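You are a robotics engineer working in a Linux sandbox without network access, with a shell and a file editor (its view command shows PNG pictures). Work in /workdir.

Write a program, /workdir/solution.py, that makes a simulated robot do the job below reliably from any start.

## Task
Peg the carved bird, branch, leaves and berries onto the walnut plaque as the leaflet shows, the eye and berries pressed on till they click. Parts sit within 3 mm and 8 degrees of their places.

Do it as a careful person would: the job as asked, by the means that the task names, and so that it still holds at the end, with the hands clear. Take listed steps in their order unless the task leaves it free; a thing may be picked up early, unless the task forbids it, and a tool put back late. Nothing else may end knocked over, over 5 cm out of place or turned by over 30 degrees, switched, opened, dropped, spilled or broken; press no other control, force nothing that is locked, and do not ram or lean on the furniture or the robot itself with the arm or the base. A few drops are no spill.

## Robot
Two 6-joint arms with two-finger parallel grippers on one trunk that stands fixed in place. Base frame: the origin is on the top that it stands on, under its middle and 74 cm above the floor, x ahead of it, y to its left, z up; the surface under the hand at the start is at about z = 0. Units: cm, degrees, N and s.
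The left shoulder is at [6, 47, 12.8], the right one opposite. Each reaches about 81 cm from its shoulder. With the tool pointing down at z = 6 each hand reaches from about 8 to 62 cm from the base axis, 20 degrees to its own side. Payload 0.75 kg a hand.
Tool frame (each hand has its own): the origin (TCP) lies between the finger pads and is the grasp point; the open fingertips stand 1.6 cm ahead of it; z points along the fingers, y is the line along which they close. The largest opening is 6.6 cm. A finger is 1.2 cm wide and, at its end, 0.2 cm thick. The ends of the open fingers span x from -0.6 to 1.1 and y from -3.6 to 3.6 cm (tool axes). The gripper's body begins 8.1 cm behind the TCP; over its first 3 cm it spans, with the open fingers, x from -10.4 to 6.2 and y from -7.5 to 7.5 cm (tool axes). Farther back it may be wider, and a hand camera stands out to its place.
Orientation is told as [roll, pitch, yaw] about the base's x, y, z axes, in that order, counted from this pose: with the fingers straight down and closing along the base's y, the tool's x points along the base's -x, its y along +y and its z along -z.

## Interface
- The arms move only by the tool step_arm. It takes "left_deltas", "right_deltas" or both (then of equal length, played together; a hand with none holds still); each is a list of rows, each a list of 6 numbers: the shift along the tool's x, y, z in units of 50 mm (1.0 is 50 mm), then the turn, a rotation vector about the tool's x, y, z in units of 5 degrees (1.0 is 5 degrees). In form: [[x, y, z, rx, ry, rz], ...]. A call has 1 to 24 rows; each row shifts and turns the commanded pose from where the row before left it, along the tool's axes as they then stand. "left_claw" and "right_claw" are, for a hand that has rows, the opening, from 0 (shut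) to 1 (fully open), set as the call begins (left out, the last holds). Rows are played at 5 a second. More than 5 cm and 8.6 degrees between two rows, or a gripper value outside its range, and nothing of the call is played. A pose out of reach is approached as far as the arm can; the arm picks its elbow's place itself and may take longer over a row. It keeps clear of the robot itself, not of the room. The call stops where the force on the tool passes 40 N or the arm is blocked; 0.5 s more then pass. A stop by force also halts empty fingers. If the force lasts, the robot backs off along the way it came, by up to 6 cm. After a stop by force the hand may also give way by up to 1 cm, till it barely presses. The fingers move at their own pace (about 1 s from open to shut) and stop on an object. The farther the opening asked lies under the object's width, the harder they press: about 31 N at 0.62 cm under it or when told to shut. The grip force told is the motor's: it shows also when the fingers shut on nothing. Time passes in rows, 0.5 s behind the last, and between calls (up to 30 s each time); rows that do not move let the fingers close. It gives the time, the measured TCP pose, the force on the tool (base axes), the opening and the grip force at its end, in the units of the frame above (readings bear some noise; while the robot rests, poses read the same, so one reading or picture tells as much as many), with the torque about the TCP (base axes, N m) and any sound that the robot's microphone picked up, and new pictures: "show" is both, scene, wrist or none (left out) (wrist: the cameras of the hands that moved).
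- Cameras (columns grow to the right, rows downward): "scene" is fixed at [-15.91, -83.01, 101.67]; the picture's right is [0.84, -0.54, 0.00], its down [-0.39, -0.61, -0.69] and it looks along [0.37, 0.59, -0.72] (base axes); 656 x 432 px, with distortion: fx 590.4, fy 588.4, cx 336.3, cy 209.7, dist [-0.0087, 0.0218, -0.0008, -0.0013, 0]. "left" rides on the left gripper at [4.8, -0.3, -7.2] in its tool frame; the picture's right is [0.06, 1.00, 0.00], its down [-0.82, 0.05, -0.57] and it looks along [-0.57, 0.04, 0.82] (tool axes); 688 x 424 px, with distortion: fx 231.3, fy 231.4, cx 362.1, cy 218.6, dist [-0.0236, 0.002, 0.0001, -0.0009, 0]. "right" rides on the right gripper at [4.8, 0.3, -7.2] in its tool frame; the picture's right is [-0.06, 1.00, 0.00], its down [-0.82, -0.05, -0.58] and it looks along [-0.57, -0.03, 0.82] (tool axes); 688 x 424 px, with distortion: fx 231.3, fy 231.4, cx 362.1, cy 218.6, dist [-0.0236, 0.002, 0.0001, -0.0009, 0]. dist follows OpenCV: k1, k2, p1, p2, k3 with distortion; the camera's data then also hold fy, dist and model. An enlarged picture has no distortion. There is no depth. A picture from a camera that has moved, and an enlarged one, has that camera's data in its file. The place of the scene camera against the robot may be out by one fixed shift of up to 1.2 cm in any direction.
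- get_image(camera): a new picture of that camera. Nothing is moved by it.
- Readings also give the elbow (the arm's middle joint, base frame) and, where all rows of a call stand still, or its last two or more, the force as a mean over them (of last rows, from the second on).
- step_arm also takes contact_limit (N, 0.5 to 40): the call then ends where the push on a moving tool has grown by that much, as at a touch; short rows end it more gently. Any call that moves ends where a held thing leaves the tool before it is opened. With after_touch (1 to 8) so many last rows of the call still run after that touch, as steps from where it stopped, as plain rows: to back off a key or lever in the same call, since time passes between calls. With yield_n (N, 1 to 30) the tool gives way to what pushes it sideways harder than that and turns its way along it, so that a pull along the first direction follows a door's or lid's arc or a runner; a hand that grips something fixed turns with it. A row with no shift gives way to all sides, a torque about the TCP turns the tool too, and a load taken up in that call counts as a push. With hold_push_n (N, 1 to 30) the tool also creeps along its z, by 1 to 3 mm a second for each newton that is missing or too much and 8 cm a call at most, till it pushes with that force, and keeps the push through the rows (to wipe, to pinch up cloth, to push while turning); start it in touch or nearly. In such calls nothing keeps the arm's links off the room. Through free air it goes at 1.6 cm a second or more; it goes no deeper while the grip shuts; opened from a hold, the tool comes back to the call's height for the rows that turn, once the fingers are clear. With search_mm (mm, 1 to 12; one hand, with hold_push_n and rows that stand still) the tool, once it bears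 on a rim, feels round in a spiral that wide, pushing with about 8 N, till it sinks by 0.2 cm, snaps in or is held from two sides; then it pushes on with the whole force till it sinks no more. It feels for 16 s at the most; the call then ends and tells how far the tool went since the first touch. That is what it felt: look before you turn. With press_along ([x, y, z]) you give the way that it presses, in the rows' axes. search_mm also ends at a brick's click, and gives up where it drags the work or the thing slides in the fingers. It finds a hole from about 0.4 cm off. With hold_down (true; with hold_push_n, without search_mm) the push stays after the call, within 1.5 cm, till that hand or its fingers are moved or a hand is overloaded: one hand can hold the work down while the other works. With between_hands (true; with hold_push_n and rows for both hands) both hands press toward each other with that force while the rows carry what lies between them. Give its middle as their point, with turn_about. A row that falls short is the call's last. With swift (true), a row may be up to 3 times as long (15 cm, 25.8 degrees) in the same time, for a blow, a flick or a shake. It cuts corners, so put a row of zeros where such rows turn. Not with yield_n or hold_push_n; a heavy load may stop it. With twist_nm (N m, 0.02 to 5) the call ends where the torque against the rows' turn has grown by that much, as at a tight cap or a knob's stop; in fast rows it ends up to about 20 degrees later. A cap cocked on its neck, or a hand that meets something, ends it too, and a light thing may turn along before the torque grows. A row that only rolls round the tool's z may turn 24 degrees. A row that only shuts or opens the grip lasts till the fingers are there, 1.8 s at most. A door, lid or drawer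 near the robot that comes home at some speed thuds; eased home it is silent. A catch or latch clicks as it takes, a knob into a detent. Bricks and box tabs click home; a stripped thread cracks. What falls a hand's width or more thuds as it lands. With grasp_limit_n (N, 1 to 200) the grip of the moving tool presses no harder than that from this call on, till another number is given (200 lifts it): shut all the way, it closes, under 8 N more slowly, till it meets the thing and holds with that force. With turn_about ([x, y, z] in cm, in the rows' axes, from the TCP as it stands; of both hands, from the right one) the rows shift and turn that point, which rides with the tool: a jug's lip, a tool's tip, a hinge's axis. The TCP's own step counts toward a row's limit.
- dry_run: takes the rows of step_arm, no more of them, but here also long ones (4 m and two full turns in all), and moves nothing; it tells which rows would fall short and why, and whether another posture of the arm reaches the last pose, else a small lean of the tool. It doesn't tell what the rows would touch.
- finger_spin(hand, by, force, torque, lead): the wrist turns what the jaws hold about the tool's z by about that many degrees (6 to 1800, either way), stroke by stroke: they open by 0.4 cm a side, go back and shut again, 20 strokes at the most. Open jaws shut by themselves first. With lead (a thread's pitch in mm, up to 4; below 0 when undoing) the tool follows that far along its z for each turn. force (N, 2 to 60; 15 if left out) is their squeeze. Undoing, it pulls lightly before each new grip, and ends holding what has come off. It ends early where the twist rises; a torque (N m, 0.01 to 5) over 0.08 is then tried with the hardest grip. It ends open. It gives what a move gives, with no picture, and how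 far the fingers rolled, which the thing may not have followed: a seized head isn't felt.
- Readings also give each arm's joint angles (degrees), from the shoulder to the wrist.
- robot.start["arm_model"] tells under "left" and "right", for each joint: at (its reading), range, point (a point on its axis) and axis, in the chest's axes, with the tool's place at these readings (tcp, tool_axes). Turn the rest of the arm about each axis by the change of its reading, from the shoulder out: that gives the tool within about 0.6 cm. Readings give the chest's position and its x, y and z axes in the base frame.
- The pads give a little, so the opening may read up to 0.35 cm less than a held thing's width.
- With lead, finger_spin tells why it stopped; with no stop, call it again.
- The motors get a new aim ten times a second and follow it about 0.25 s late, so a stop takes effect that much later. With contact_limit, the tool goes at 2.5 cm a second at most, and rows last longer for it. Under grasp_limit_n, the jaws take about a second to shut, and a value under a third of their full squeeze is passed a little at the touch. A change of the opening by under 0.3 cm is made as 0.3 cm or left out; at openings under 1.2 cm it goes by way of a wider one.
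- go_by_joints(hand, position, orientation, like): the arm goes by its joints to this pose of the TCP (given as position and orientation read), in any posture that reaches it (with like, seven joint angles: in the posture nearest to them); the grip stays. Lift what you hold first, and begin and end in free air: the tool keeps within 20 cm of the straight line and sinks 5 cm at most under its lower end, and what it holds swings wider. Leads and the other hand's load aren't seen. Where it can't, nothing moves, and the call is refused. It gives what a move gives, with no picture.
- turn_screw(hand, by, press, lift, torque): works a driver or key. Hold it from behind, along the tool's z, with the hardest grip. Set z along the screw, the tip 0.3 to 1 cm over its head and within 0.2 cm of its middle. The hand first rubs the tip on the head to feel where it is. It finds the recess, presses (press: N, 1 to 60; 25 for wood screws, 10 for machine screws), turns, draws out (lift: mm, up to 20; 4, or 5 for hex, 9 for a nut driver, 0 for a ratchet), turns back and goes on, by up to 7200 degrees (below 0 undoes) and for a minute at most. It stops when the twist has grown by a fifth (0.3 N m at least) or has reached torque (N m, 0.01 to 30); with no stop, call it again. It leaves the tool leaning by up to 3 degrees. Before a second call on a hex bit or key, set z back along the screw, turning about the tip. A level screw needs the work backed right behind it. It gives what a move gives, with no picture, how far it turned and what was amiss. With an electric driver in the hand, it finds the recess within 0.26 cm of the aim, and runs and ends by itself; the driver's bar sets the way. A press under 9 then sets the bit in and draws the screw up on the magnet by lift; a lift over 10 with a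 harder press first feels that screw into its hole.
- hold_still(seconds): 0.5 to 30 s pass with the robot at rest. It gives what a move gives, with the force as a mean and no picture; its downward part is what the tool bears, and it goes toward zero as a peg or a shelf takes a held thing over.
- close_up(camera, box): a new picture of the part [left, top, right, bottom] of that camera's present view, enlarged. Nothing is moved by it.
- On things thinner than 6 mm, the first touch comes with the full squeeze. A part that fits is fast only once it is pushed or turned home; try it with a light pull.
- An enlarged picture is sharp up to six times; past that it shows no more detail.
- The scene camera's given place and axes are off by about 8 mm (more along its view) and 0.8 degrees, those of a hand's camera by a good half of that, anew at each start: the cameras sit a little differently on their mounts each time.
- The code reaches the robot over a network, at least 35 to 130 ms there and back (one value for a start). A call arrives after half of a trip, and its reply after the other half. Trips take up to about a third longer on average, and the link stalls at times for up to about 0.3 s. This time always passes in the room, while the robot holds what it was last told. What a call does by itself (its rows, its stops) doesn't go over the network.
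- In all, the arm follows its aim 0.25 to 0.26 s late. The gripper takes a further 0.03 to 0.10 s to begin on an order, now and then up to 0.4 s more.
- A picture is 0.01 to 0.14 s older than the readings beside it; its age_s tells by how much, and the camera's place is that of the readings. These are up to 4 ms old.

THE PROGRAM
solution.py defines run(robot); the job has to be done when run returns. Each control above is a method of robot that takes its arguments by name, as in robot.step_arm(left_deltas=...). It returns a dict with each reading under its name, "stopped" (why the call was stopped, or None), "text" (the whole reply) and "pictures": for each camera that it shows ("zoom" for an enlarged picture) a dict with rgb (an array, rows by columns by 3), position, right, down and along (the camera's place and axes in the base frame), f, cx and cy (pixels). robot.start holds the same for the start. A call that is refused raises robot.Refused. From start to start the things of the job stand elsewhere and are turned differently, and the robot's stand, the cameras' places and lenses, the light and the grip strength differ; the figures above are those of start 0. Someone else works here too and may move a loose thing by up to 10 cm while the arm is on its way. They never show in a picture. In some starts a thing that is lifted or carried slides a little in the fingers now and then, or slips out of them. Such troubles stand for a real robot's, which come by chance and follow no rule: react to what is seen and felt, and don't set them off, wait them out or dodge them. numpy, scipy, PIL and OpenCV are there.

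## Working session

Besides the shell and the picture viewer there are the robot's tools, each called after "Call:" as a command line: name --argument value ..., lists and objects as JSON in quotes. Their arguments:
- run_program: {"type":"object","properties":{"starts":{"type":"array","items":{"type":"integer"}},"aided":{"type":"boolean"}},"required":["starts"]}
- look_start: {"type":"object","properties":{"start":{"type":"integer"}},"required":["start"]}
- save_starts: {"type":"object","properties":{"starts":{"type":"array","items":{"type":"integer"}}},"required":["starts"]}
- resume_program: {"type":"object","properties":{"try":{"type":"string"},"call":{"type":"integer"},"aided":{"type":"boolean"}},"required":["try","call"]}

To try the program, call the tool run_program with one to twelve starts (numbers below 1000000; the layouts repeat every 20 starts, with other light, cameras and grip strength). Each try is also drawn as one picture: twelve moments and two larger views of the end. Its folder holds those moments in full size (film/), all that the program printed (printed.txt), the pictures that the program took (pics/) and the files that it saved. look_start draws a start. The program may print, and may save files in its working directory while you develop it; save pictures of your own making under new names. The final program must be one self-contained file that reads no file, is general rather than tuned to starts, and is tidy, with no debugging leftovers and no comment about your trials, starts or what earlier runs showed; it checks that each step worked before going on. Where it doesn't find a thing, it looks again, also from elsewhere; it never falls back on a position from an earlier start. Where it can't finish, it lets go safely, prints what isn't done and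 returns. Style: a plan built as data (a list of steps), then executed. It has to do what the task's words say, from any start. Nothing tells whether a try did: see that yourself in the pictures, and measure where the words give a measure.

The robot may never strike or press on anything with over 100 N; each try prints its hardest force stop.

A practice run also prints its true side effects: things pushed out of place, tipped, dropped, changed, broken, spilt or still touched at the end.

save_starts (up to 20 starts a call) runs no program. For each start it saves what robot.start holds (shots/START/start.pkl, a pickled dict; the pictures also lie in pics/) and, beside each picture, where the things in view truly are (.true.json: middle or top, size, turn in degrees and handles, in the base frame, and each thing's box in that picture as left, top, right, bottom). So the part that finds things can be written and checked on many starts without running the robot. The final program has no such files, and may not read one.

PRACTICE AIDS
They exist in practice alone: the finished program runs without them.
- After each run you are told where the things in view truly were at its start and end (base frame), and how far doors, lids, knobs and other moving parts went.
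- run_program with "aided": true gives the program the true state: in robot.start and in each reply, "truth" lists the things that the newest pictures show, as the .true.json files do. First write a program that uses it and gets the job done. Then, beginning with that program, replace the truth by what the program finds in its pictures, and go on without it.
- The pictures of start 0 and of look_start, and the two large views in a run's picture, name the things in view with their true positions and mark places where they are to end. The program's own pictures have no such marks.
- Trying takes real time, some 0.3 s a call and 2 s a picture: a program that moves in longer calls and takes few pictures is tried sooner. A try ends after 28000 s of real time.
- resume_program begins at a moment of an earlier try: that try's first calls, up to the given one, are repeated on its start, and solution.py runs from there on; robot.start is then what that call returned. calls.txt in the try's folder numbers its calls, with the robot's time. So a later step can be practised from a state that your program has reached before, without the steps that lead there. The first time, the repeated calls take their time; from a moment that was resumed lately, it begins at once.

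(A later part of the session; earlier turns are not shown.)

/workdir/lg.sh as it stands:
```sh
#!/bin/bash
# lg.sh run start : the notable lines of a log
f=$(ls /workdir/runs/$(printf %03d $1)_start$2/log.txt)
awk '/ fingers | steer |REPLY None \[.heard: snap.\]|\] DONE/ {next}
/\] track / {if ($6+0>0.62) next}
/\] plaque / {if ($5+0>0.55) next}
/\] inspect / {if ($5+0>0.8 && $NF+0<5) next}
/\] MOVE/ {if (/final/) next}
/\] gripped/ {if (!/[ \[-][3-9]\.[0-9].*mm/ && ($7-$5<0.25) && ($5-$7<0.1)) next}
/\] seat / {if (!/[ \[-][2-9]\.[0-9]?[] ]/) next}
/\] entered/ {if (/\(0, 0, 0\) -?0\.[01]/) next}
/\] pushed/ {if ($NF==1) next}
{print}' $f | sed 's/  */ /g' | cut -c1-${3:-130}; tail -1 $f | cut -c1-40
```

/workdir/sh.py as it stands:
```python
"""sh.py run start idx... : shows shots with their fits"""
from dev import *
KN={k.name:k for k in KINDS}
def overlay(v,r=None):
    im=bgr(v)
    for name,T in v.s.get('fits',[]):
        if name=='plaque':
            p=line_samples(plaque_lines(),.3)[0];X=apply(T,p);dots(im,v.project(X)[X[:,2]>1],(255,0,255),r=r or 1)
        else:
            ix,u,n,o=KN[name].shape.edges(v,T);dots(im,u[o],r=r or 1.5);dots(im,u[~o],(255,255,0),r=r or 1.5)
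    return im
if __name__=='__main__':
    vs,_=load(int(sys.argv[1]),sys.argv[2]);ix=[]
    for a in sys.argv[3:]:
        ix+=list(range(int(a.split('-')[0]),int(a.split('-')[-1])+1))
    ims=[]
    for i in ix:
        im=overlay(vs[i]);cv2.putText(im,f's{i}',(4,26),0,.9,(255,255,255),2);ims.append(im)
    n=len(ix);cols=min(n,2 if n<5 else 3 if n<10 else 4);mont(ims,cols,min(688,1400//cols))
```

Call:
run_program --starts '[0,12,16,7]'

```text
start 0: the program ran to its end; ended at 830 s after 812 calls; force stops 0; side effects: none; picture: runs/026_start0/film.png
truly, at the start (base frame, cm): carved branch middle [47.2, 1.6, 2.0], turned 81.0 degrees; carved bird body middle [23.5, 23.5, 2.4], turned 16.0 degrees; carved tail middle [31.7, 39.2, 0.8], turned -74.0 degrees; carved wing middle [44.0, 24.9, 1.9], turned 171.0 degrees; carved leaf middle [21.0, -18.8, 2.0], turned 28.0 degrees; carved leaf middle [30.7, -22.9, 2.0], turned 92.0 degrees; carved leaf middle [17.5, -32.5, 0.8], turned -14.0 degrees; carved leaf middle [31.2, -29.5, 2.0], turned -70.0 degrees; carved leaf middle [49.3, -13.2, 2.0], turned 136.0 degrees; eye bead middle [38.9, 16.5, 1.7], turned -70.0 degrees; wooden berry middle [47.7, -7.8, 2.0], turned 60.0 degrees; wooden berry middle [36.4, -23.1, 2.0], turned -151.0 degrees; wooden berry middle [48.1, -32.6, 2.0], turned 175.0 degrees; walnut plaque middle [32.7, 0.0, 2.6], turned -90.0 degrees; bird plaque project board middle [36.2, 0.0, 1.0], turned -90.0 degrees; leaflet middle [63.5, 0.0, 13.3], turned -90.0 degrees
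truly, at the end (base frame, cm): carved branch middle [29.0, 5.6, 3.8], turned -90.0 degrees; carved bird body middle [35.6, 1.0, 4.2], turned -90.0 degrees; carved tail middle [28.3, -2.3, 3.8], turned -90.0 degrees; carved wing middle [34.1, -0.3, 5.3], turned -91.0 degrees; carved leaf middle [27.7, -9.1, 3.8], turned -125.0 degrees; carved leaf middle [32.9, 8.2, 3.8], turned 70.0 degrees; carved leaf middle [33.7, -9.4, 3.8], turned -80.0 degrees; carved leaf middle [37.8, 8.5, 3.8], turned 40.0 degrees; carved leaf middle [38.2, -6.1, 3.8], turned -40.0 degrees; eye bead middle [39.1, 1.7, 5.1], turned -164.0 degrees; wooden berry middle [34.0, -4.6, 3.8], turned 101.0 degrees; wooden berry middle [26.0, 5.1, 3.8], turned 59.0 degrees; wooden berry middle [30.6, -5.3, 3.8], turned 171.0 degrees; duster middle [28.5, -44.2, 1.9], its own corners [[37.2, -44.5, 0.1], [25.9, -50.6, 0.1], [28.7, -39.4, 0.1], [34.9, -42.9, 3.6]], 17% lying open; walnut plaque middle [32.8, 0.1, 2.6], turned -90.0 degrees; bird plaque project board middle [36.2, 0.0, 1.0], turned -90.0 degrees
All parts are on the plaque.

start 12: the program ran to its end; ended at 1001 s after 915 calls; force stops 0; side effects: none; picture: runs/026_start12/film.png
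truly, at the start (base frame, cm): carved branch middle [49.1, -19.2, 2.0], turned -85.0 degrees; carved bird body middle [28.0, 21.4, 2.4], turned -171.0 degrees; carved tail middle [30.7, 31.8, 2.0], turned -15.0 degrees; carved wing middle [47.7, 35.1, 1.9], turned -13.0 degrees; carved leaf middle [18.8, -9.3, 0.8], turned -85.0 degrees; carved leaf middle [24.7, -29.5, 2.0], turned -98.0 degrees; carved leaf middle [15.8, -24.2, 0.8], turned 50.0 degrees; carved leaf middle [23.7, -17.3, 2.0], turned -121.0 degrees; carved leaf middle [32.8, -20.8, 2.0], turned 28.0 degrees; eye bead middle [38.1, 19.0, 1.7], turned 167.0 degrees; wooden berry middle [47.0, -6.6, 2.0], turned -108.0 degrees; wooden berry middle [45.6, -33.1, 2.0], turned -56.0 degrees; wooden berry middle [33.0, -26.8, 2.0], turned 85.0 degrees; walnut plaque middle [32.7, 0.0, 2.6], turned -90.0 degrees; bird plaque project board middle [36.2, 0.0, 1.0], turned -90.0 degrees; leaflet middle [63.9, -0.1, 13.3], turned -89.0 degrees
truly, at the end (base frame, cm): carved branch middle [29.0, 5.6, 3.8], turned -90.0 degrees; carved bird body middle [35.6, 0.9, 4.2], turned -91.0 degrees; carved tail middle [28.3, -2.3, 3.8], turned -91.0 degrees; carved wing middle [34.2, -0.3, 5.3], turned -93.0 degrees; carved leaf middle [27.7, -9.1, 3.8], turned -126.0 degrees; carved leaf middle [38.1, -6.2, 3.8], turned -41.0 degrees; carved leaf middle [33.7, -9.4, 3.8], turned -81.0 degrees; carved leaf middle [32.9, 8.1, 3.8], turned 70.0 degrees; carved leaf middle [37.9, 8.4, 3.8], turned 40.0 degrees; eye bead middle [39.1, 1.7, 5.1], turned 75.0 degrees; wooden berry middle [33.9, -4.6, 3.8], turned -98.0 degrees; wooden berry middle [30.5, -5.3, 3.8], turned -52.0 degrees; wooden berry middle [26.0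, 5.1, 3.8], turned -8.0 degrees; duster middle [28.5, -44.2, 1.9], its own corners [[37.2, -44.5, 0.1], [25.9, -50.6, 0.1], [28.7, -39.4, 0.1], [34.9, -42.9, 3.6]], 17% lying open; yellow plug middle [11.5, -65.3, 0.7], turned -90.0 degrees; yellow plug middle [11.5, -70.7, 0.7], turned -90.0 degrees
All parts are on the plaque.

start 16: the program ran to its end; ended at 913 s after 904 calls; force stops 2, the hardest at 41 N; side effects: none; picture: runs/026_start16/film.png
truly, at the start (base frame, cm): carved branch middle [47.4, 1.0, 2.0], turned -98.0 degrees; carved bird body middle [15.9, 14.0, 1.8], turned -127.0 degrees; carved tail middle [24.9, 29.8, 2.0], turned -179.0 degrees; carved wing middle [43.4, 34.1, 1.9], turned 47.0 degrees; carved leaf middle [25.9, -28.2, 2.0], turned -174.0 degrees; carved leaf middle [17.2, -32.6, 0.8], turned -91.0 degrees; carved leaf middle [17.4, -8.8, 1.1], turned 130.0 degrees; carved leaf middle [18.4, -21.4, 1.2], turned 90.0 degrees; carved leaf middle [38.2, -17.4, 2.0], turned 87.0 degrees; eye bead middle [45.7, 17.3, 1.7], turned -13.0 degrees; wooden berry middle [46.8, -20.1, 2.0], turned -49.0 degrees; wooden berry middle [42.2, -34.6, 2.0], turned -80.0 degrees; walnut plaque middle [32.7, 0.0, 2.6], turned -90.0 degrees; bird plaque project board middle [36.2, 0.0, 1.0], turned -90.0 degrees; duster middle [28.5, -44.2, 1.9], its own corners [[37.2, -44.5, 0.1], [25.9, -50.6, 0.1], [28.7, -39.4, 0.1], [34.9, -42.9, 3.6]], 17% lying open; leaflet middle [63.9, -1.4, 13.3], turned -89.0 degrees
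truly, at the end (base frame, cm): carved branch middle [29.0, 5.6, 3.8], turned -90.0 degrees; carved bird body middle [35.6, 0.9, 4.2], turned -91.0 degrees; carved tail middle [28.4, -2.2, 3.8], turned -91.0 degrees; carved wing middle [34.2, -0.3, 5.3], turned -91.0 degrees; carved leaf middle [32.9, 8.1, 3.8], turned 70.0 degrees; carved leaf middle [38.2, -6.2, 3.8], turned -41.0 degrees; carved leaf middle [33.7, -9.4, 3.8], turned -81.0 degrees; carved leaf middle [27.7, -9.1, 3.8], turned -126.0 degrees; carved leaf middle [37.9, 8.5, 3.8], turned 40.0 degrees; eye bead middle [39.1, 1.7, 5.1], turned -122.0 degrees; wooden berry middle [26.0, 5.1, 3.8], turned -178.0 degrees; wooden berry middle [33.9, -4.6, 3.8], turned 84.0 degrees; wooden berry middle [30.5, -5.3, 3.8], turned -81.0 degrees; duster middle [28.5, -44.2, 1.9], its own corners [[37.2, -44.5, 0.1], [25.9, -50.6, 0.1], [28.7, -39.4, 0.1], [34.9, -42.9, 3.6]], 17% lying open; yellow plug middle [11.5, -65.3, 0.7], turned -90.0 degrees; yellow plug middle [11.5, -70.7, 0.7], turned -90.0 degrees
All parts are on the plaque.

start 7: the program ran to its end; ended at 950 s after 901 calls; force stops 0; side effects: none; picture: runs/026_start7/film.png
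truly, at the start (base frame, cm): carved branch middle [48.1, 3.6, 2.0], turned -120.0 degrees; carved bird body middle [15.7, 3.5, 1.7], turned -149.0 degrees; carved tail middle [25.8, 33.6, 2.0], turned 4.0 degrees; carved wing middle [37.6, 25.7, 1.9], turned 8.0 degrees; carved leaf middle [15.0, -28.8, 0.8], turned 132.0 degrees; carved leaf middle [23.0, -29.7, 2.0], turned -121.0 degrees; carved leaf middle [28.8, -22.1, 2.0], turned -27.0 degrees; carved leaf middle [20.9, -17.1, 2.0], turned 132.0 degrees; carved leaf middle [37.7, -20.5, 2.0], turned -85.0 degrees; eye bead middle [50.7, 17.3, 1.7], turned -13.0 degrees; wooden berry middle [48.1, -15.7, 2.0], turned 151.0 degrees; wooden berry middle [56.6, -27.2, 0.8], turned -68.0 degrees; wooden berry middle [50.3, -34.9, 2.0], turned -172.0 degrees; walnut plaque middle [32.7, 0.0, 2.6], turned -90.0 degrees; bird plaque project board middle [36.2, 0.0, 1.0], turned -90.0 degrees; leaflet middle [63.5, 0.0, 13.3], turned -90.0 degrees
truly, at the end (base frame, cm): carved branch middle [28.8, 5.6, 3.8], turned -89.0 degrees; carved bird body middle [35.5, 1.0, 4.2], turned -89.0 degrees; carved tail middle [28.4, -2.4, 3.8], turned -89.0 degrees; carved wing middle [34.1, -0.2, 5.3], turned -89.0 degrees; carved leaf middle [33.9, -9.3, 3.8], turned -79.0 degrees; carved leaf middle [37.6, 8.6, 3.8], turned 41.0 degrees; carved leaf middle [32.7, 8.1, 3.8], turned 71.0 degrees; carved leaf middle [27.9, -9.2, 3.8], turned -124.0 degrees; carved leaf middle [38.3, -6.1, 3.8], turned -39.0 degrees; eye bead middle [39.0, 1.9, 5.1], turned -115.0 degrees; wooden berry middle [25.9, 5.0, 3.8], turned -3.0 degrees; wooden berry middle [34.0, -4.6, 3.8], turned -173.0 degrees; wooden berry middle [30.6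, -5.3, 3.8], turned -173.0 degrees; duster middle [28.5, -44.2, 1.9], its own corners [[37.2, -44.5, 0.1], [25.9, -50.6, 0.1], [28.7, -39.4, 0.1], [34.9, -42.8, 3.7]], 17% lying open; walnut plaque middle [32.7, 0.1, 2.6], turned -89.0 degrees; bird plaque project board middle [36.2, 0.0, 1.0], turned -90.0 degrees
All parts are on the plaque.
```

```bash
cd /workdir && for s in 0 12 16 7; do echo == $s; ./lg.sh 26 $s 120; done
```

```text
== 0
[57 s25 92s] survey 0 [-21. 21.] 139 leaf 31,-30 0.93; wing 43,25 0.90; leaf 30,-23 0.90; leaf 49,-13 0.89; berry 36,-23
[102 s34 149s] seat branch [1.1 0.7 0.4 1.6 2.9 0.2]
[104 s35 152s] inspect 1.16 tail at [31.1 39.3 0.8] yaw -1 tilt 180
[104 s35 152s] MOVE tail 6.32 left tail at [30.9 28.4 2.6] yaw 90 tilt 100 [-1. -4.3 -5.6]mm [-27.4 -27.4 -86.9]deg 6.24
[121 s36 170s] gripped 4.98 of 5.54 [ 0.9 -0.9 0.7]mm [ 0.1 -0.8 -0.2]deg
[123 s37 172s] track tail 0.33 [-0.3 -1.8 1.2]mm [-0. 2.6 3.6]deg
[123 s37 172s] slid? 0.9 [-1.1 -5. 0.4]mm [-2.2 -1. 10.3]deg
[132 s38 184s] set down 0.1 [-7.5 3. 13.5]
[138 s39 191s] inspect 0.78 tail at [30.9 28.7 2.5] yaw 89 tilt 90
[140 s40 193s] inspect 0.75 tail at [30.9 28.7 2.5] yaw 89 tilt 90
[140 s40 193s] MOVE tail 4.14 left tail at [31.5 28.7 2.2] yaw 0 tilt 10 [ -0.5 -11.9 12.1]mm [-94.6 -99.7 -44.1]deg 6.3
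[142 s41 197s] track tail 0.2 [-0.2 0.4 2.4]mm [-5.9 3.8 -1. ]deg
[142 s41 197s] SETBACK the part is no longer where it was seen
[145 s42 201s] inspect 0.78 tail at [30.9 28.7 2.5] yaw 89 tilt 89
[147 s43 203s] inspect 0.79 tail at [30.9 28.5 2.5] yaw 89 tilt 90
[147 s43 203s] MOVE tail 2.29 left tail at [31.5 28.7 2.2] yaw 0 tilt 10 [-2.1 -7. 17.5]mm [-85.5 105.6 39.9]deg 6.26
[150 s44 212s] track tail 0.57 [ 1.4 -0.2 0.5]mm [ 0.7 3.3 -5.1]deg
[150 s44 212s] MOVE tail 2.56 left tail at [31.5 28.7 2.2] yaw 0 tilt 10 [-1.7 -7.2 17.5]mm [-88.6 103.7 41.3]deg 6.44
[162 s45 223s] gripped 5.43 of 5.24 [-0.6 -0.6 0.6]mm [-0.5 0.8 -0.4]deg
[167 s47 234s] track tail 0.57 [0. 0.1 0. ]mm [-0. -0. 0.]deg
[167 s47 234s] slid? 0.62 [-0.6 3.4 -0.7]mm [ 3. -1.4 -2.7]deg
[172 s47 240s] set down 0.0 [ 0.5 -6.9 11.3]
[206 s54 275s] entered tail (0, 0, 0) 0.79 [-1.3 0.9 -7.9] [ 0.9 -1.8 14.8]
[254 s60 318s] gripped 4.98 of 5.02 [-0.3 -0.1 0.8]mm [0.1 0.2 0.2]deg
[321 s74 378s] entered wing (0, 0, 0) 0.52 [-0.8 -0.1 -5.2] [ 8.8 -11.7 13.5]
[501 s106 542s] tight route 1.02
[734 s157 770s] entered berry 3 (0, 0, 0) 0.69 [-0.2 -0.6 -6.9] [ 3.5 3.6 14.8]
[803 s183 816s] track berry 0.0 [ 0. -0. -0.]mm [0. 0. 0.]deg
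[813 s189 826s] seat berry 3 [ 0.2  0.1 
== 12
[57 s25 93s] survey 0 [-21. 22.] 140 leaf 33,-20 0.93; leaf 24,-17 0.92; leaf 25,-29 0.89; tail 30,32 0.88; leaf 16,-24 
[59 s26 105s] inspect 0.76 branch at [ 49.4 -18.7 2.1] yaw -77 tilt 8
[61 s27 108s] inspect 0.8 branch at [ 49.3 -18.7 2.3] yaw -77 tilt 10
[61 s27 108s] MOVE branch 0.72 right branch at [ 44.3 -18.9 1.9] yaw 0 tilt 0 [-6.9 -0.3 18.9]mm [178.5 -0. 23.5]deg 2.9
[175 s47 227s] gripped 4.95 of 5.03 [ 1. -0. 1.8]mm [-0.3 0.2 0.6]deg
[209 s55 257s] inspect 0.97 wing at [47.7 35.5 1.8] yaw -71 tilt 6
[242 s61 286s] entered wing (0, 0, 0) 0.54 [-0.2 0.5 -5.4] [ 10. -14.4 14.4]
[373 s84 410s] MOVE leaf 2 0.83 right leaf at [ 27.4 -21.2 2. ] yaw 0 tilt 0 [ 0. 3.6 19. ]mm [ 127.3 -127.3 -0. ]deg 6.
[387 s85 431s] gripped 4.79 of 4.91 [ 0.4 -0.5 1.5]mm [ 0.5 -0.5 0.1]deg
[395 s87 441s] set down 0.06 [ 3.5 1.4 12.1]
[482 s106 528s] inspect 1.2 leaf at [ 16. -23.9 0.8] yaw 50 tilt 180
[482 s106 528s] MOVE leaf 4 1.89 right leaf at [ 27.4 -22. 2.3] yaw 0 tilt 100 [ 0. 5.3 -5.1]mm [ 31.3 -31.3 86. ]deg 6.
[494 s107 544s] gripped 4.79 of 4.91 [0.5 0.1 0.7]mm [ 0.4 -0.1 0.3]deg
[503 s109 556s] set down 0.14 [ 1.7 2.5 12.1]
[509 s110 564s] inspect 0.82 leaf at [ 27.8 -21.8 2.3] yaw 0 tilt 90
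[509 s110 564s] MOVE leaf 4 2.72 right leaf at [ 27.4 -21.4 2.1] yaw 0 tilt 10 [-2.8 10.4 14.1]mm [118.9 -91.2 43.3]deg 
[520 s111 577s] gripped 4.55 of 4.74 [ 1.2 -0.4 0.4]mm [-0.1 -0.3 0.4]deg
[521 s111 579s] REPLY stopped in row 4 (right hand): the held thing left the tool; the commanded pose is now the measure
[521 s111 579s] SETBACK the arm was stopped
[525 s111 584s] set down 1.16 [-1.9 -2.8 18.2]
[531 s112 594s] inspect 0.93 leaf at [ 25.3 -21.8 2.3] yaw 1 tilt 88
[531 s112 594s] MOVE leaf 4 1.77 right leaf at [ 27.5 -21.3 2.1] yaw 30 tilt 10 [ 0. 11.9 12.1]mm [ 97.5 -97.5 45.5]deg 
[533 s113 598s] MOVE leaf 4 2.7 right leaf at [ 27.4 -21.4 2.1] yaw 0 tilt 10 [-2.8 10.4 14.1]mm [118.9 -91.2 43.3]deg 5
[544 s114 609s] REPLY stopped in row 1 (right hand): the held thing left the tool; the commanded pose is now the measure
[544 s114 609s] gripped 0.0 of 4.74 [1.7 0.2 0. ]mm [ 0.1 -0.3 -0.1]deg
[545 s114 611s] SETBACK the part is not between the fingers
[549 s115 618s] inspect -0.05 leaf at [ 25.7 -21.8 1.9] yaw 2 tilt 91
[551 s116 620s] around leaf at [ 28.2 -15.5 2. ] yaw -40 tilt 0 0.89
[553 s117 622s] inspect 1.2 leaf at [ 28.2 -15.6 2.1] yaw -40 tilt 180
[553 s117 622s] MOVE leaf 4 5.02 right leaf at [ 27.8 -21.9 2.3] yaw 30 tilt 100 [ 0. 9.3 -2.3]mm [ 23.5 23.5 -87.8]deg 
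[571 s118 639s] gripped 4.79 of 4.91 [-1.1 -0.6 0.7]mm [-0.4 0.5 0.2]deg
[582 s120 657s] set down 0.07 [-1.4 1.1 11.7]
[588 s121 666s] inspect 0.87 leaf at [ 28.2 -21.6 2.3] yaw 30 tilt 89
[588 s121 666s] MOVE leaf 4 2.68 right leaf at [ 27.4 -21.4 2.1] yaw 0 tilt 10 [-2.8 10.4 14.1]mm [118.9 -91.2 43.3]deg 
[604 s122 687s] gripped 4.55 of 4.74 [1. 0.8 0.8]mm [ 0.5 -0. -0.2]deg
[605 s122 689s] REPLY stopped in row 4 (right hand): the held thing left the tool; the commanded pose is now the measure
[605 s122 689s] SETBACK the arm was stopped
[647 s132 733s] MOVE leaf 5 0.0 right leaf at [ 27.4 -21.2 2. ] yaw 0 tilt 0 [-0. -3.6 19. ]mm [127.3 127.3 0. ]deg 6.11
[658 s133 746s] gripped 4.79 of 4.91 [0.1 0.3 0.7]mm [-0.3 0.1 0.4]deg
[668 s135 762s] set down 0.03 [ 0.6 1.3 14. ]
[712 s144 811s] seat leaf 5 [-0.5 0.5 0.5 2.4 2. -1.2]
[792 s160 888s] entered berry 2 (0, 0, 0) 0.29 [-1.1 -1.1 -2.9] [ 7.1 11.9 16.1]
[803 s160 897s] pushed -0.07 [ 4.3 7.9 34.5] 0
[824 s163 918s] pressed 0.03 [ 4.6 7.7 13.8]
[888 s184 975s] seat eye [-0.2 -0.1 -1.8 -0.9 -0.2 3. ]
[906 s196 985s] track berry 0.0 [-0. -0. -0.]mm [0. 0. 0.]deg
[916 s202 997s] seat berry 3 [-0.1  0.3 
== 16
[57 s25 92s] survey 0 [-20. 23.] 152 leaf 38,-17 0.91; leaf 26,-28 0.88; leaf 17,-32 0.88; berry 47,-20 0.87; branch 47,
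[74 s27 122s] gripped 1.58 of 1.71 [ 2.7 -1. -3.5]mm [0.6 0.1 0.5]deg
[149 s44 190s] inspect 0.97 body at [15.7 14.4 1.4] yaw 165 tilt 8
[166 s45 211s] gripped 4.95 of 5.03 [-0. 0.2 1. ]mm [-0.1 0.1 0.3]deg
[306 s68 334s] pushed -0.17 [ 0.9 -2.3 37.1] 0
[346 s71 371s] REPLY stopped in row 1 (left hand): the force on the tool passed its limit at 40 N (the readings are from
[346 s71 371s] SETBACK the arm was stopped
[380 s75 398s] pressed 0.05 [ 9.9 -2.3 34.3]
[384 s77 402s] seat eye [ 0. 0.3 1. 6.2 0.8 -0.9]
[413 s78 425s] pressed 0.08 [ 2.3 5.2 34.5]
[417 s80 430s] seat eye [ 0. 0.5 0.9 7. 0.8 -0.6]
[447 s81 454s] REPLY stopped in row 1 (left hand): the force on the tool passed its limit at 41 N (the readings are from
[447 s81 454s] SETBACK the arm was stopped
[595 s112 601s] inspect 0.9 leaf at [17.5 -8.7 1.1] yaw 130 tilt 90
[595 s112 601s] MOVE leaf 4 2.7 right leaf at [ 27.2 -21.3 2.1] yaw 60 tilt 10 [ -2.8 -10.4 14.1]mm [-118.9 -91.2 -43.3]
[607 s113 617s] REPLY stopped in row 1 (right hand): the held thing left the tool; the commanded pose is now the measure
[607 s113 617s] gripped 1.78 of 4.74 [ 1.8 -1.5 -0.5]mm [ 0.7 0.1 -0.5]deg
[609 s114 619s] track leaf 0.21 [-0.6 0. -0.1]mm [-0.1 -0.3 0.4]deg
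[609 s114 619s] slid? 0.31 [ 3. 0.8 -6.7]mm [17.6 -4.7 2.3]deg
[612 s115 626s] track leaf 0.01 [-0. 0.1 0. ]mm [-0. -0. 0.]deg
[612 s115 626s] slid? 0.15 [ 1.2 -1.3 -1.8]mm [16.9 -3.9 -0.6]deg
[617 s115 631s] set down 0.08 [ -9.4 -10.8 15.2]
[665 s125 680s] inspect 0.89 leaf at [ 18.6 -21.2 1.1] yaw 89 tilt 90
[665 s125 680s] MOVE leaf 5 1.86 right leaf at [ 27.3 -21.2 2.1] yaw 0 tilt 10 [-0.4 -7.3 17.5]mm [-94.6 99.7 44.1]deg 6
[668 s126 689s] track leaf 0.42 [-0.1 0. -0.4]mm [-1.4 1.6 -2. ]deg
[668 s126 689s] SETBACK the part is no longer where it was seen
[671 s127 692s] inspect 0.88 leaf at [ 18.5 -21.3 1.1] yaw 89 tilt 90
[671 s127 692s] MOVE leaf 5 1.87 right leaf at [ 27.3 -21.2 2.1] yaw 0 tilt 10 [ 1.1 -7.2 17.5]mm [-106.2 90.7 49.5]deg 
[682 s128 704s] gripped 4.69 of 4.85 [-1.4 0.5 1.6]mm [0. 0.1 0.2]deg
[692 s130 717s] set down 0.09 [-2. -1.6 12.1]
[895 s188 897s] track berry 0.0 [0. 0. 0.]mm [0. 0. 0.]deg
[905 s194 909s] seat berry 3 [ 0.2  0.2 
== 7
[57 s25 96s] survey 0 [-22. 21.] 164 leaf 22,-30 0.92; leaf 28,-22 0.89; wing 37,25 0.89; leaf 37,-21 0.87; leaf 14,-29 
[92 s32 144s] entered branch (0, 0, 0) 0.78 [-0.9 -1.7 -7.8] [ 1.3 -1.9 16.2]
[118 s34 165s] entered branch (0, 0, 0) 0.82 [-1.2 -1.1 -8.2] [-1.3 -3.8 16.6]
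[155 s36 196s] entered branch (0.11, 0, 2) 0.05 [-0.8 0.1 -0.5] [-0.1 -3.2 15.1]
[203 s45 243s] entered tail (0, 0, 0) 0.88 [-1.1 0.9 -8.8] [ 4.9 -12. 14.3]
[230 s50 268s] inspect 0.94 body at [15.1 3.9 1.2] yaw 142 tilt 7
[242 s51 280s] gripped 4.9 of 5.01 [-0. 0.6 1.2]mm [-0.4 -0.3 -0.2]deg
[244 s52 282s] tight route -73.61
[638 s123 673s] track berry 0.0 [ 0. -0. -0.]mm [0. 0. 0.]deg
[638 s123 673s] SETBACK the part is no longer where it was seen
[641 s124 676s] inspect -0.05 berry at [ 47.6 -15.6 2.2] yaw 90 tilt 0
[643 s125 678s] around berry at [44.5 -9.5 2. ] yaw 0 tilt 0 0.82
[699 s132 738s] entered berry 1 (0, 0, 0) 0.24 [-0.9 -0.3 -2.4] [ 0.9 1.1 10. ]
[712 s132 748s] pushed -0.24 [ 2.8 3.3 37.3] 0
[737 s135 779s] pressed 0.05 [ 4.1 -9.4 18.1]
[744 s138 790s] inspect 0.88 berry at [ 56.2 -27.1 0.9] yaw -68 tilt 89
[744 s138 790s] MOVE berry 2 2.07 right berry at [ 44.2 -26.6 2.1] yaw 60 tilt 10 [ 0. 12.3 11.4]mm [ 94.2 -94.2 49. ]de
[764 s141 817s] set down 0.15 [-10.5 -10.6 9.8]
[892 s181 934s] track berry 0.0 [ 0. 0. -0.]mm [0. 0. 0.]deg
[902 s187 946s] seat berry 3 [ 0.   0.  
```

```bash
cd /workdir && grep -n "eye\|snap\|pop\|SETBACK\|pressed\|pushed" runs/026_start16/log.txt | sed -n 2,30p | cut -c1-150 | sed 's/  */ /g'; python3 sh.py 26 16 67 70 71 72 75 80 81 82 84
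```

```text
60:[250 s62 285s] inspect 1.0 eye at [45.8 17.5 1.6] yaw 0 tilt 0
61:[250 s62 285s] MOVE eye 0.21 left final [ 1.1 0. 20.3]mm [ 0. 170. 0.]deg 2.2
62:[252 s63 290s] track eye 0.87 [-0.8 0.5 -0.4]mm [ 0. -0. 0.4]deg
64:[265 s64 302s] track eye 0.89 [-0. 0. -0.1]mm [ 0.2 0. -1.2]deg
65:[267 s65 305s] track eye 0.85 [ 0. -0. -0.1]mm [-0.3 -0. 1.5]deg
67:[270 s67 307s] track eye 0.86 [ 0. 0. -0.1]mm [ 0.1 -0. -0.5]deg
69:[287 s68 319s] entered eye (0, 0, 0) 0.06 [-1. 1.4 -0.6] [ 9.7 -11. 14.3]
70:[306 s68 334s] pushed -0.17 [ 0.9 -2.3 37.1] 0
72:[312 s70 340s] track eye 0.78 [ 0.4 -0. 1.4]mm [ 0. -0. 0.]deg
73:[312 s70 340s] seat eye [ 1.2 -0. 1.4 0. -0. 0. ]
74:[315 s71 346s] track eye 0.98 [-0.2 -0.5 0.5]mm [-1.9 6.7 0.3]deg
76:[346 s71 371s] SETBACK the arm was stopped
77:[350 s72 376s] inspect 1.0 eye at [39.1 1.7 5.2] yaw 1 tilt 0
79:[352 s74 376s] track eye 0.99 [ 0.3 -0.6 1.4]mm [-0. -0. 0.2]deg
80:[352 s74 376s] seat eye [ 0.3 -0.7 1.4 -0. -0. 0.2]
81:[354 s75 377s] track eye 0.99 [ 0.3 -0.9 0.9]mm [ 5.9 0.5 -0.2]deg
82:[380 s75 398s] pressed 0.05 [ 9.9 -2.3 34.3]
84:[384 s77 402s] track eye 0.99 [0.1 0.1 1.1]mm [ 6.2 0.8 -0.9]deg
85:[384 s77 402s] seat eye [ 0. 0.3 1. 6.2 0.8 -0.9]
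86:[386 s78 404s] track eye 1.0 [ 0.1 -0.6 0.2]mm [5.7 0.7 0.1]deg
87:[413 s78 425s] pressed 0.08 [ 2.3 5.2 34.5]
89:[417 s80 430s] track eye 0.99 [0. 0.3 0.9]mm [ 7. 0.8 -0.6]deg
90:[417 s80 430s] seat eye [ 0. 0.5 0.9 7. 0.8 -0.6]
91:[419 s81 431s] track eye 0.99 [ 0.9 -0.9 0.4]mm [ 6.2 0.3 -0.4]deg
92:[447 s81 454s] REPLY stopped in row 1 (left hand): the force on the tool passed its limit at 41 N (the readings are from after the stop); the comma
93:[447 s81 454s] SETBACK the arm was stopped
94:[451 s82 459s] inspect 1.0 eye at [39.2 1.8 5.1] yaw -0 tilt 0
96:[453 s84 459s] track eye 1.0 [ 0.8 -0.4 0.5]mm [-0. 0. 0.3]deg
97:[453 s84 459s] seat eye [ 0.8 -0.4 0.5 -0. 0. 0.3]
```

View /workdir/pics/m.png

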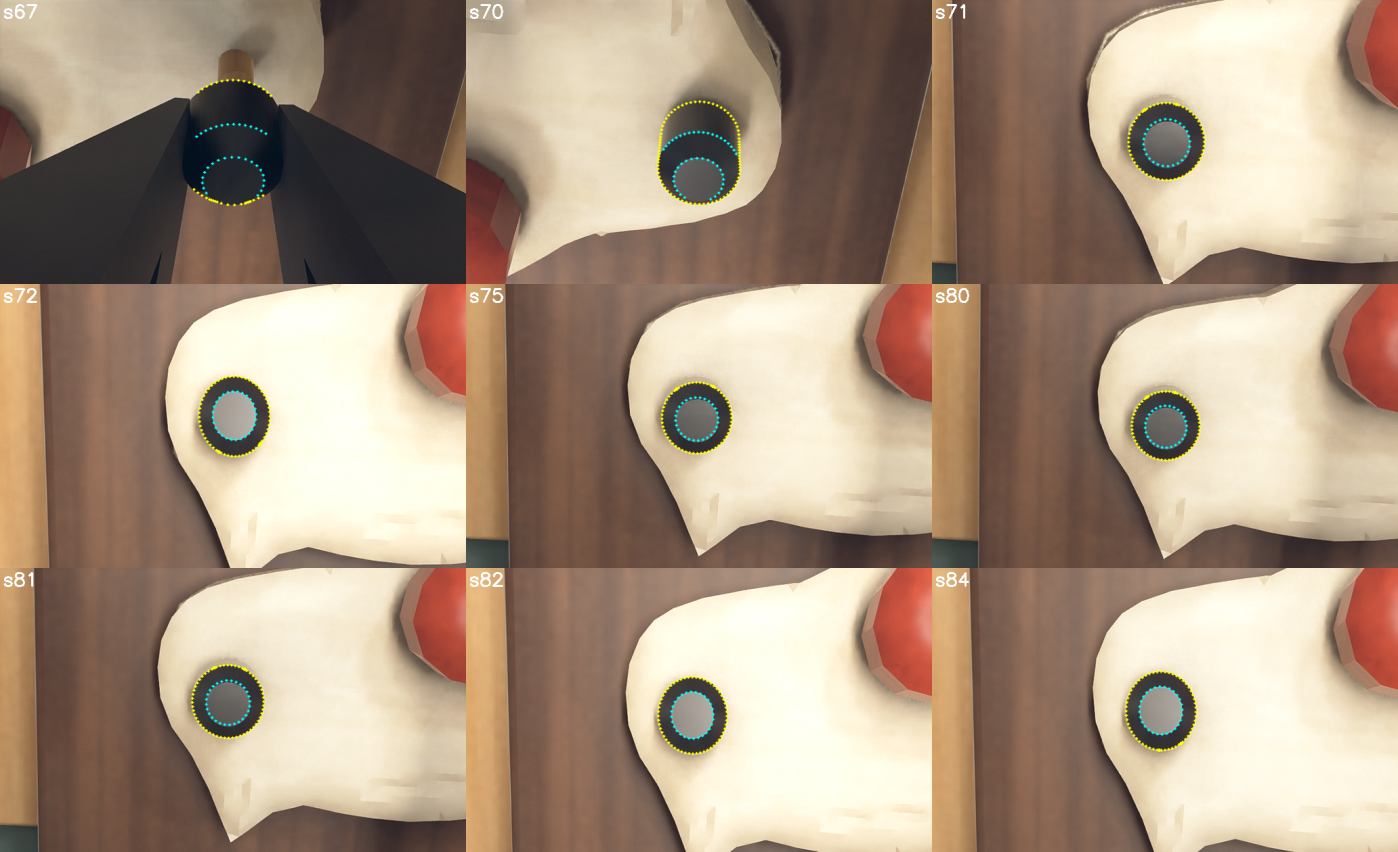

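```bash
cd /workdir && sed -n 92,100p runs/026_start16/log.txt | cut -c1-700; grep -h "heard" runs/026_start16/log.txt | cut -c1-60; grep -h "pushed\|pressed\|heard\|entered eye\|entered berry" runs/026_start{0,12,7}/log.txt | sed 's/  */ /g' | cut -c1-100
```

```text
[447 s81 454s] REPLY stopped in row 1 (left hand): the force on the tool passed its limit at 41 N (the readings are from after the stop); the commanded pose is now the measured one ['heard: snap'] [ 49.  35.  69.  14.  64. 137.]
[447 s81 454s] SETBACK the arm was stopped
[451 s82 459s] inspect 1.0 eye at [39.2  1.8  5.1] yaw -0 tilt 0
[452 s83 459s] plaque 0.84 [ 0.7 -0.3 -0.6]mm [ 0.2  0.1 -0.8]deg
[453 s84 459s] track eye 1.0 [ 0.8 -0.4  0.5]mm [-0.   0.   0.3]deg
[453 s84 459s] seat eye [ 0.8 -0.4  0.5 -0.   0.   0.3]
[453 s84 459s] DONE eye
[456 s85 466s] inspect 1.0 leaf at [ 38.4 -17.1   2. ] yaw 87 tilt 0
[456 s85 466s] MOVE leaf 1 1.43 right final [-8.   0.  18.5]mm [177.3  -0.   31.3]deg 3.39
[447 s81 454s] REPLY stopped in row 1 (left hand): the force
[774 s146 795s] REPLY None ['heard: snap'] 
[816 s155 836s] REPLY None ['heard: snap'] 
[856 s164 874s] REPLY None ['heard: snap'] 
[381 s85 429s] entered eye (0, 0, 0) 0.09 [-0.6 1. -0.9] [ 8.1 -8.1 16.4]
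[383 s85 431s] REPLY None ['heard: snap'] 
[383 s85 431s] pushed -0.09 [ 5. -5.8 18.4] 1
[659 s139 698s] REPLY None ['heard: snap'] 
[659 s139 698s] entered berry 1 (0, 0, 0) -0.04 [ 0.1 -0.3 0.4] [ 6.2 11.3 15.3]
[699 s148 738s] REPLY None ['heard: snap'] 
[699 s148 738s] entered berry 2 (0, 0, 0) -0.07 [ 0.2 -0.4 0.7] [ 7.4 7.4 14.2]
[734 s157 770s] entered berry 3 (0, 0, 0) 0.69 [-0.2 -0.6 -6.9] [ 3.5 3.6 14.8]
[762 s159 791s] entered berry 3 (0, 0, 0) 0.06 [ 0. -0.7 -0.6] [-3.3 -8. 9.6]
[764 s159 793s] REPLY None ['heard: snap'] 
[764 s159 793s] pushed -0.04 [ 0.5 0.5 16.5] 1
[306 s72 342s] entered eye (0, 0, 0) 0.03 [-0.6 0.4 -0.3] [ 10.8 -12.8 12.2]
[308 s72 344s] REPLY None ['heard: snap'] 
[308 s72 344s] pushed -0.06 [ 7.2 -7.1 15. ] 1
[747 s151 844s] REPLY None ['heard: snap'] 
[747 s151 844s] entered berry 1 (0, 0, 0) -0.16 [ 0.2 -0.5 1.6] [ 6. 11.8 12.4]
[792 s160 888s] entered berry 2 (0, 0, 0) 0.29 [-1.1 -1.1 -2.9] [ 7.1 11.9 16.1]
[803 s160 897s] pushed -0.07 [ 4.3 7.9 34.5] 0
[824 s163 918s] REPLY None ['heard: snap'] 
[824 s163 918s] pressed 0.03 [ 4.6 7.7 13.8]
[867 s172 960s] REPLY None ['heard: snap'] 
[867 s172 960s] entered berry 3 (0, 0, 0) -0.01 [ 0. -0.3 0.1] [ 3. 3. 15.9]
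[376 s74 410s] entered eye (0, 0, 0) 0.04 [-0.4 1.5 -0.4] [ 11.6 -11.1 12.4]
[383 s74 416s] REPLY None ['heard: snap'] 
[383 s74 416s] pushed -0.23 [-10.7 15.5 12.2] 1
[699 s132 738s] entered berry 1 (0, 0, 0) 0.24 [-0.9 -0.3 -2.4] [ 0.9 1.1 10. ]
[712 s132 748s] pushed -0.24 [ 2.8 3.3 37.3] 0
[737 s135 779s] REPLY None ['heard: snap'] 
[737 s135 779s] pressed 0.05 [ 4.1 -9.4 18.1]
[810 s148 864s] entered berry 2 (0, 0, 0) -0.06 [-0.2 -1.2 0.6] [ 1.9 3.5 15.1]
[811 s148 865s] REPLY None ['heard: snap'] 
[811 s148 865s] pushed -0.17 [-0.1 3.7 15.1] 1
[852 s157 906s] entered berry 3 (0, 0, 0) 0.0 [-0.6 -0.5 -0. ] [-3.5 -6.8 17.5]
[853 s157 907s] REPLY None ['heard: snap'] 
[853 s157 907s] pushed -0.2 [-3.7 -5.8 20.4] 1
```

```bash
cd /workdir && cat > solution.py <<'E'
import numpy as np
def run(robot):
    def show(t,r): print(t,r['time_s'],r['left_position'],r['left_orientation'],r['left_contact_force'],r.get('stopped'),[l for l in r['text'].split('\n') if not l.startswith(('left','right','chest','time_s'))])
    show('start',robot.start)
    for F in (6,10,14,18,22,26,30):
        r=robot.step_arm(left_deltas=[[0]*6]*12,hold_push_n=F);show(F,r)
        if 'snap' in r['text'] or r['stopped']: break
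E
sed -n 312,316p runs/026_start16/calls.txt
```

```text
312 346.3 s step_arm
313 346.4 s close_up
314 348.0 s step_arm
315 348.8 s step_arm
316 349.5 s step_arm
```

Call:
resume_program --try "026_start16" --call 325

```text
start 16: the program ran to its end; ended at 365 s after 3 calls; force stops 0; side effects: pl body is still touched; pl eye is still touched; picture: runs/027_start16/film.png
truly, at the start (base frame, cm): carved branch middle [47.4, 1.0, 2.0], turned -98.0 degrees; carved bird body middle [15.9, 14.0, 1.8], turned -127.0 degrees; carved tail middle [24.9, 29.8, 2.0], turned -179.0 degrees; carved wing middle [43.4, 34.1, 1.9], turned 47.0 degrees; carved leaf middle [25.9, -28.2, 2.0], turned -174.0 degrees; carved leaf middle [17.2, -32.6, 0.8], turned -91.0 degrees; carved leaf middle [17.4, -8.8, 1.1], turned 130.0 degrees; carved leaf middle [18.4, -21.4, 1.2], turned 90.0 degrees; carved leaf middle [38.2, -17.4, 2.0], turned 87.0 degrees; eye bead middle [45.7, 17.3, 1.7], turned -13.0 degrees; wooden berry middle [46.8, -20.1, 2.0], turned -49.0 degrees; wooden berry middle [42.2, -34.6, 2.0], turned -80.0 degrees; walnut plaque middle [32.7, 0.0, 2.6], turned -90.0 degrees; bird plaque project board middle [36.2, 0.0, 1.0], turned -90.0 degrees; duster middle [28.5, -44.2, 1.9], its own corners [[37.2, -44.5, 0.1], [25.9, -50.6, 0.1], [28.7, -39.4, 0.1], [34.9, -42.9, 3.6]], 17% lying open; leaflet middle [63.9, -1.4, 13.3], turned -89.0 degrees
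truly, at the end (base frame, cm): carved branch middle [28.9, 5.4, 3.8], turned -90.0 degrees; carved bird body middle [35.5, 0.8, 4.2], turned -89.0 degrees; carved tail middle [28.3, -2.4, 3.8], turned -90.0 degrees; carved wing middle [34.1, -0.5, 5.3], turned -90.0 degrees; carved leaf middle [25.9, -28.2, 2.0], turned -174.0 degrees; carved leaf middle [17.2, -32.6, 0.8], turned -91.0 degrees; carved leaf middle [17.4, -8.8, 1.1], turned 130.0 degrees; carved leaf middle [18.4, -21.4, 1.2], turned 90.0 degrees; carved leaf middle [38.2, -17.4, 2.0], turned 87.0 degrees; eye bead middle [39.0, 1.6, 5.1], turned -121.0 degrees; wooden berry middle [46.8, -20.1, 2.0], turned -49.0 degrees; wooden berry middle [41.8, -29.8, 2.0], turned 69.0 degrees; wooden berry middle [42.2, -34.6, 2.0], turned -80.0 degrees; bird plaque project board middle [36.2, 0.0, 1.0], turned -90.0 degrees; walnut plaque middle [32.7, -0.1, 2.6], turned -90.0 degrees; duster middle [28.5, -44.2, 1.9], its own corners [[37.2, -44.5, 0.1], [25.9, -50.6, 0.1], [28.7, -39.4, 0.1], [34.9, -42.9, 3.6]], 17% lying open
start 356.3 [39.2, 2.65, 8.42] [2.4, 17.1, 93.5] [2.2, -2.8, 5.1] None []
6 359.3 [39.45, 2.34, 7.65] [2.0, 17.6, 93.7] [0.2, 2.9, 12.4] None []
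10 362.2 [39.63, 2.1, 7.6] [1.5, 18.3, 93.6] [1.5, 2.6, 14.2] None []
14 365.2 [39.84, 1.49, 6.71] [0.9, 19.1, 93.7] [-5.6, 11.2, 16.0] None ['heard: snap']
```

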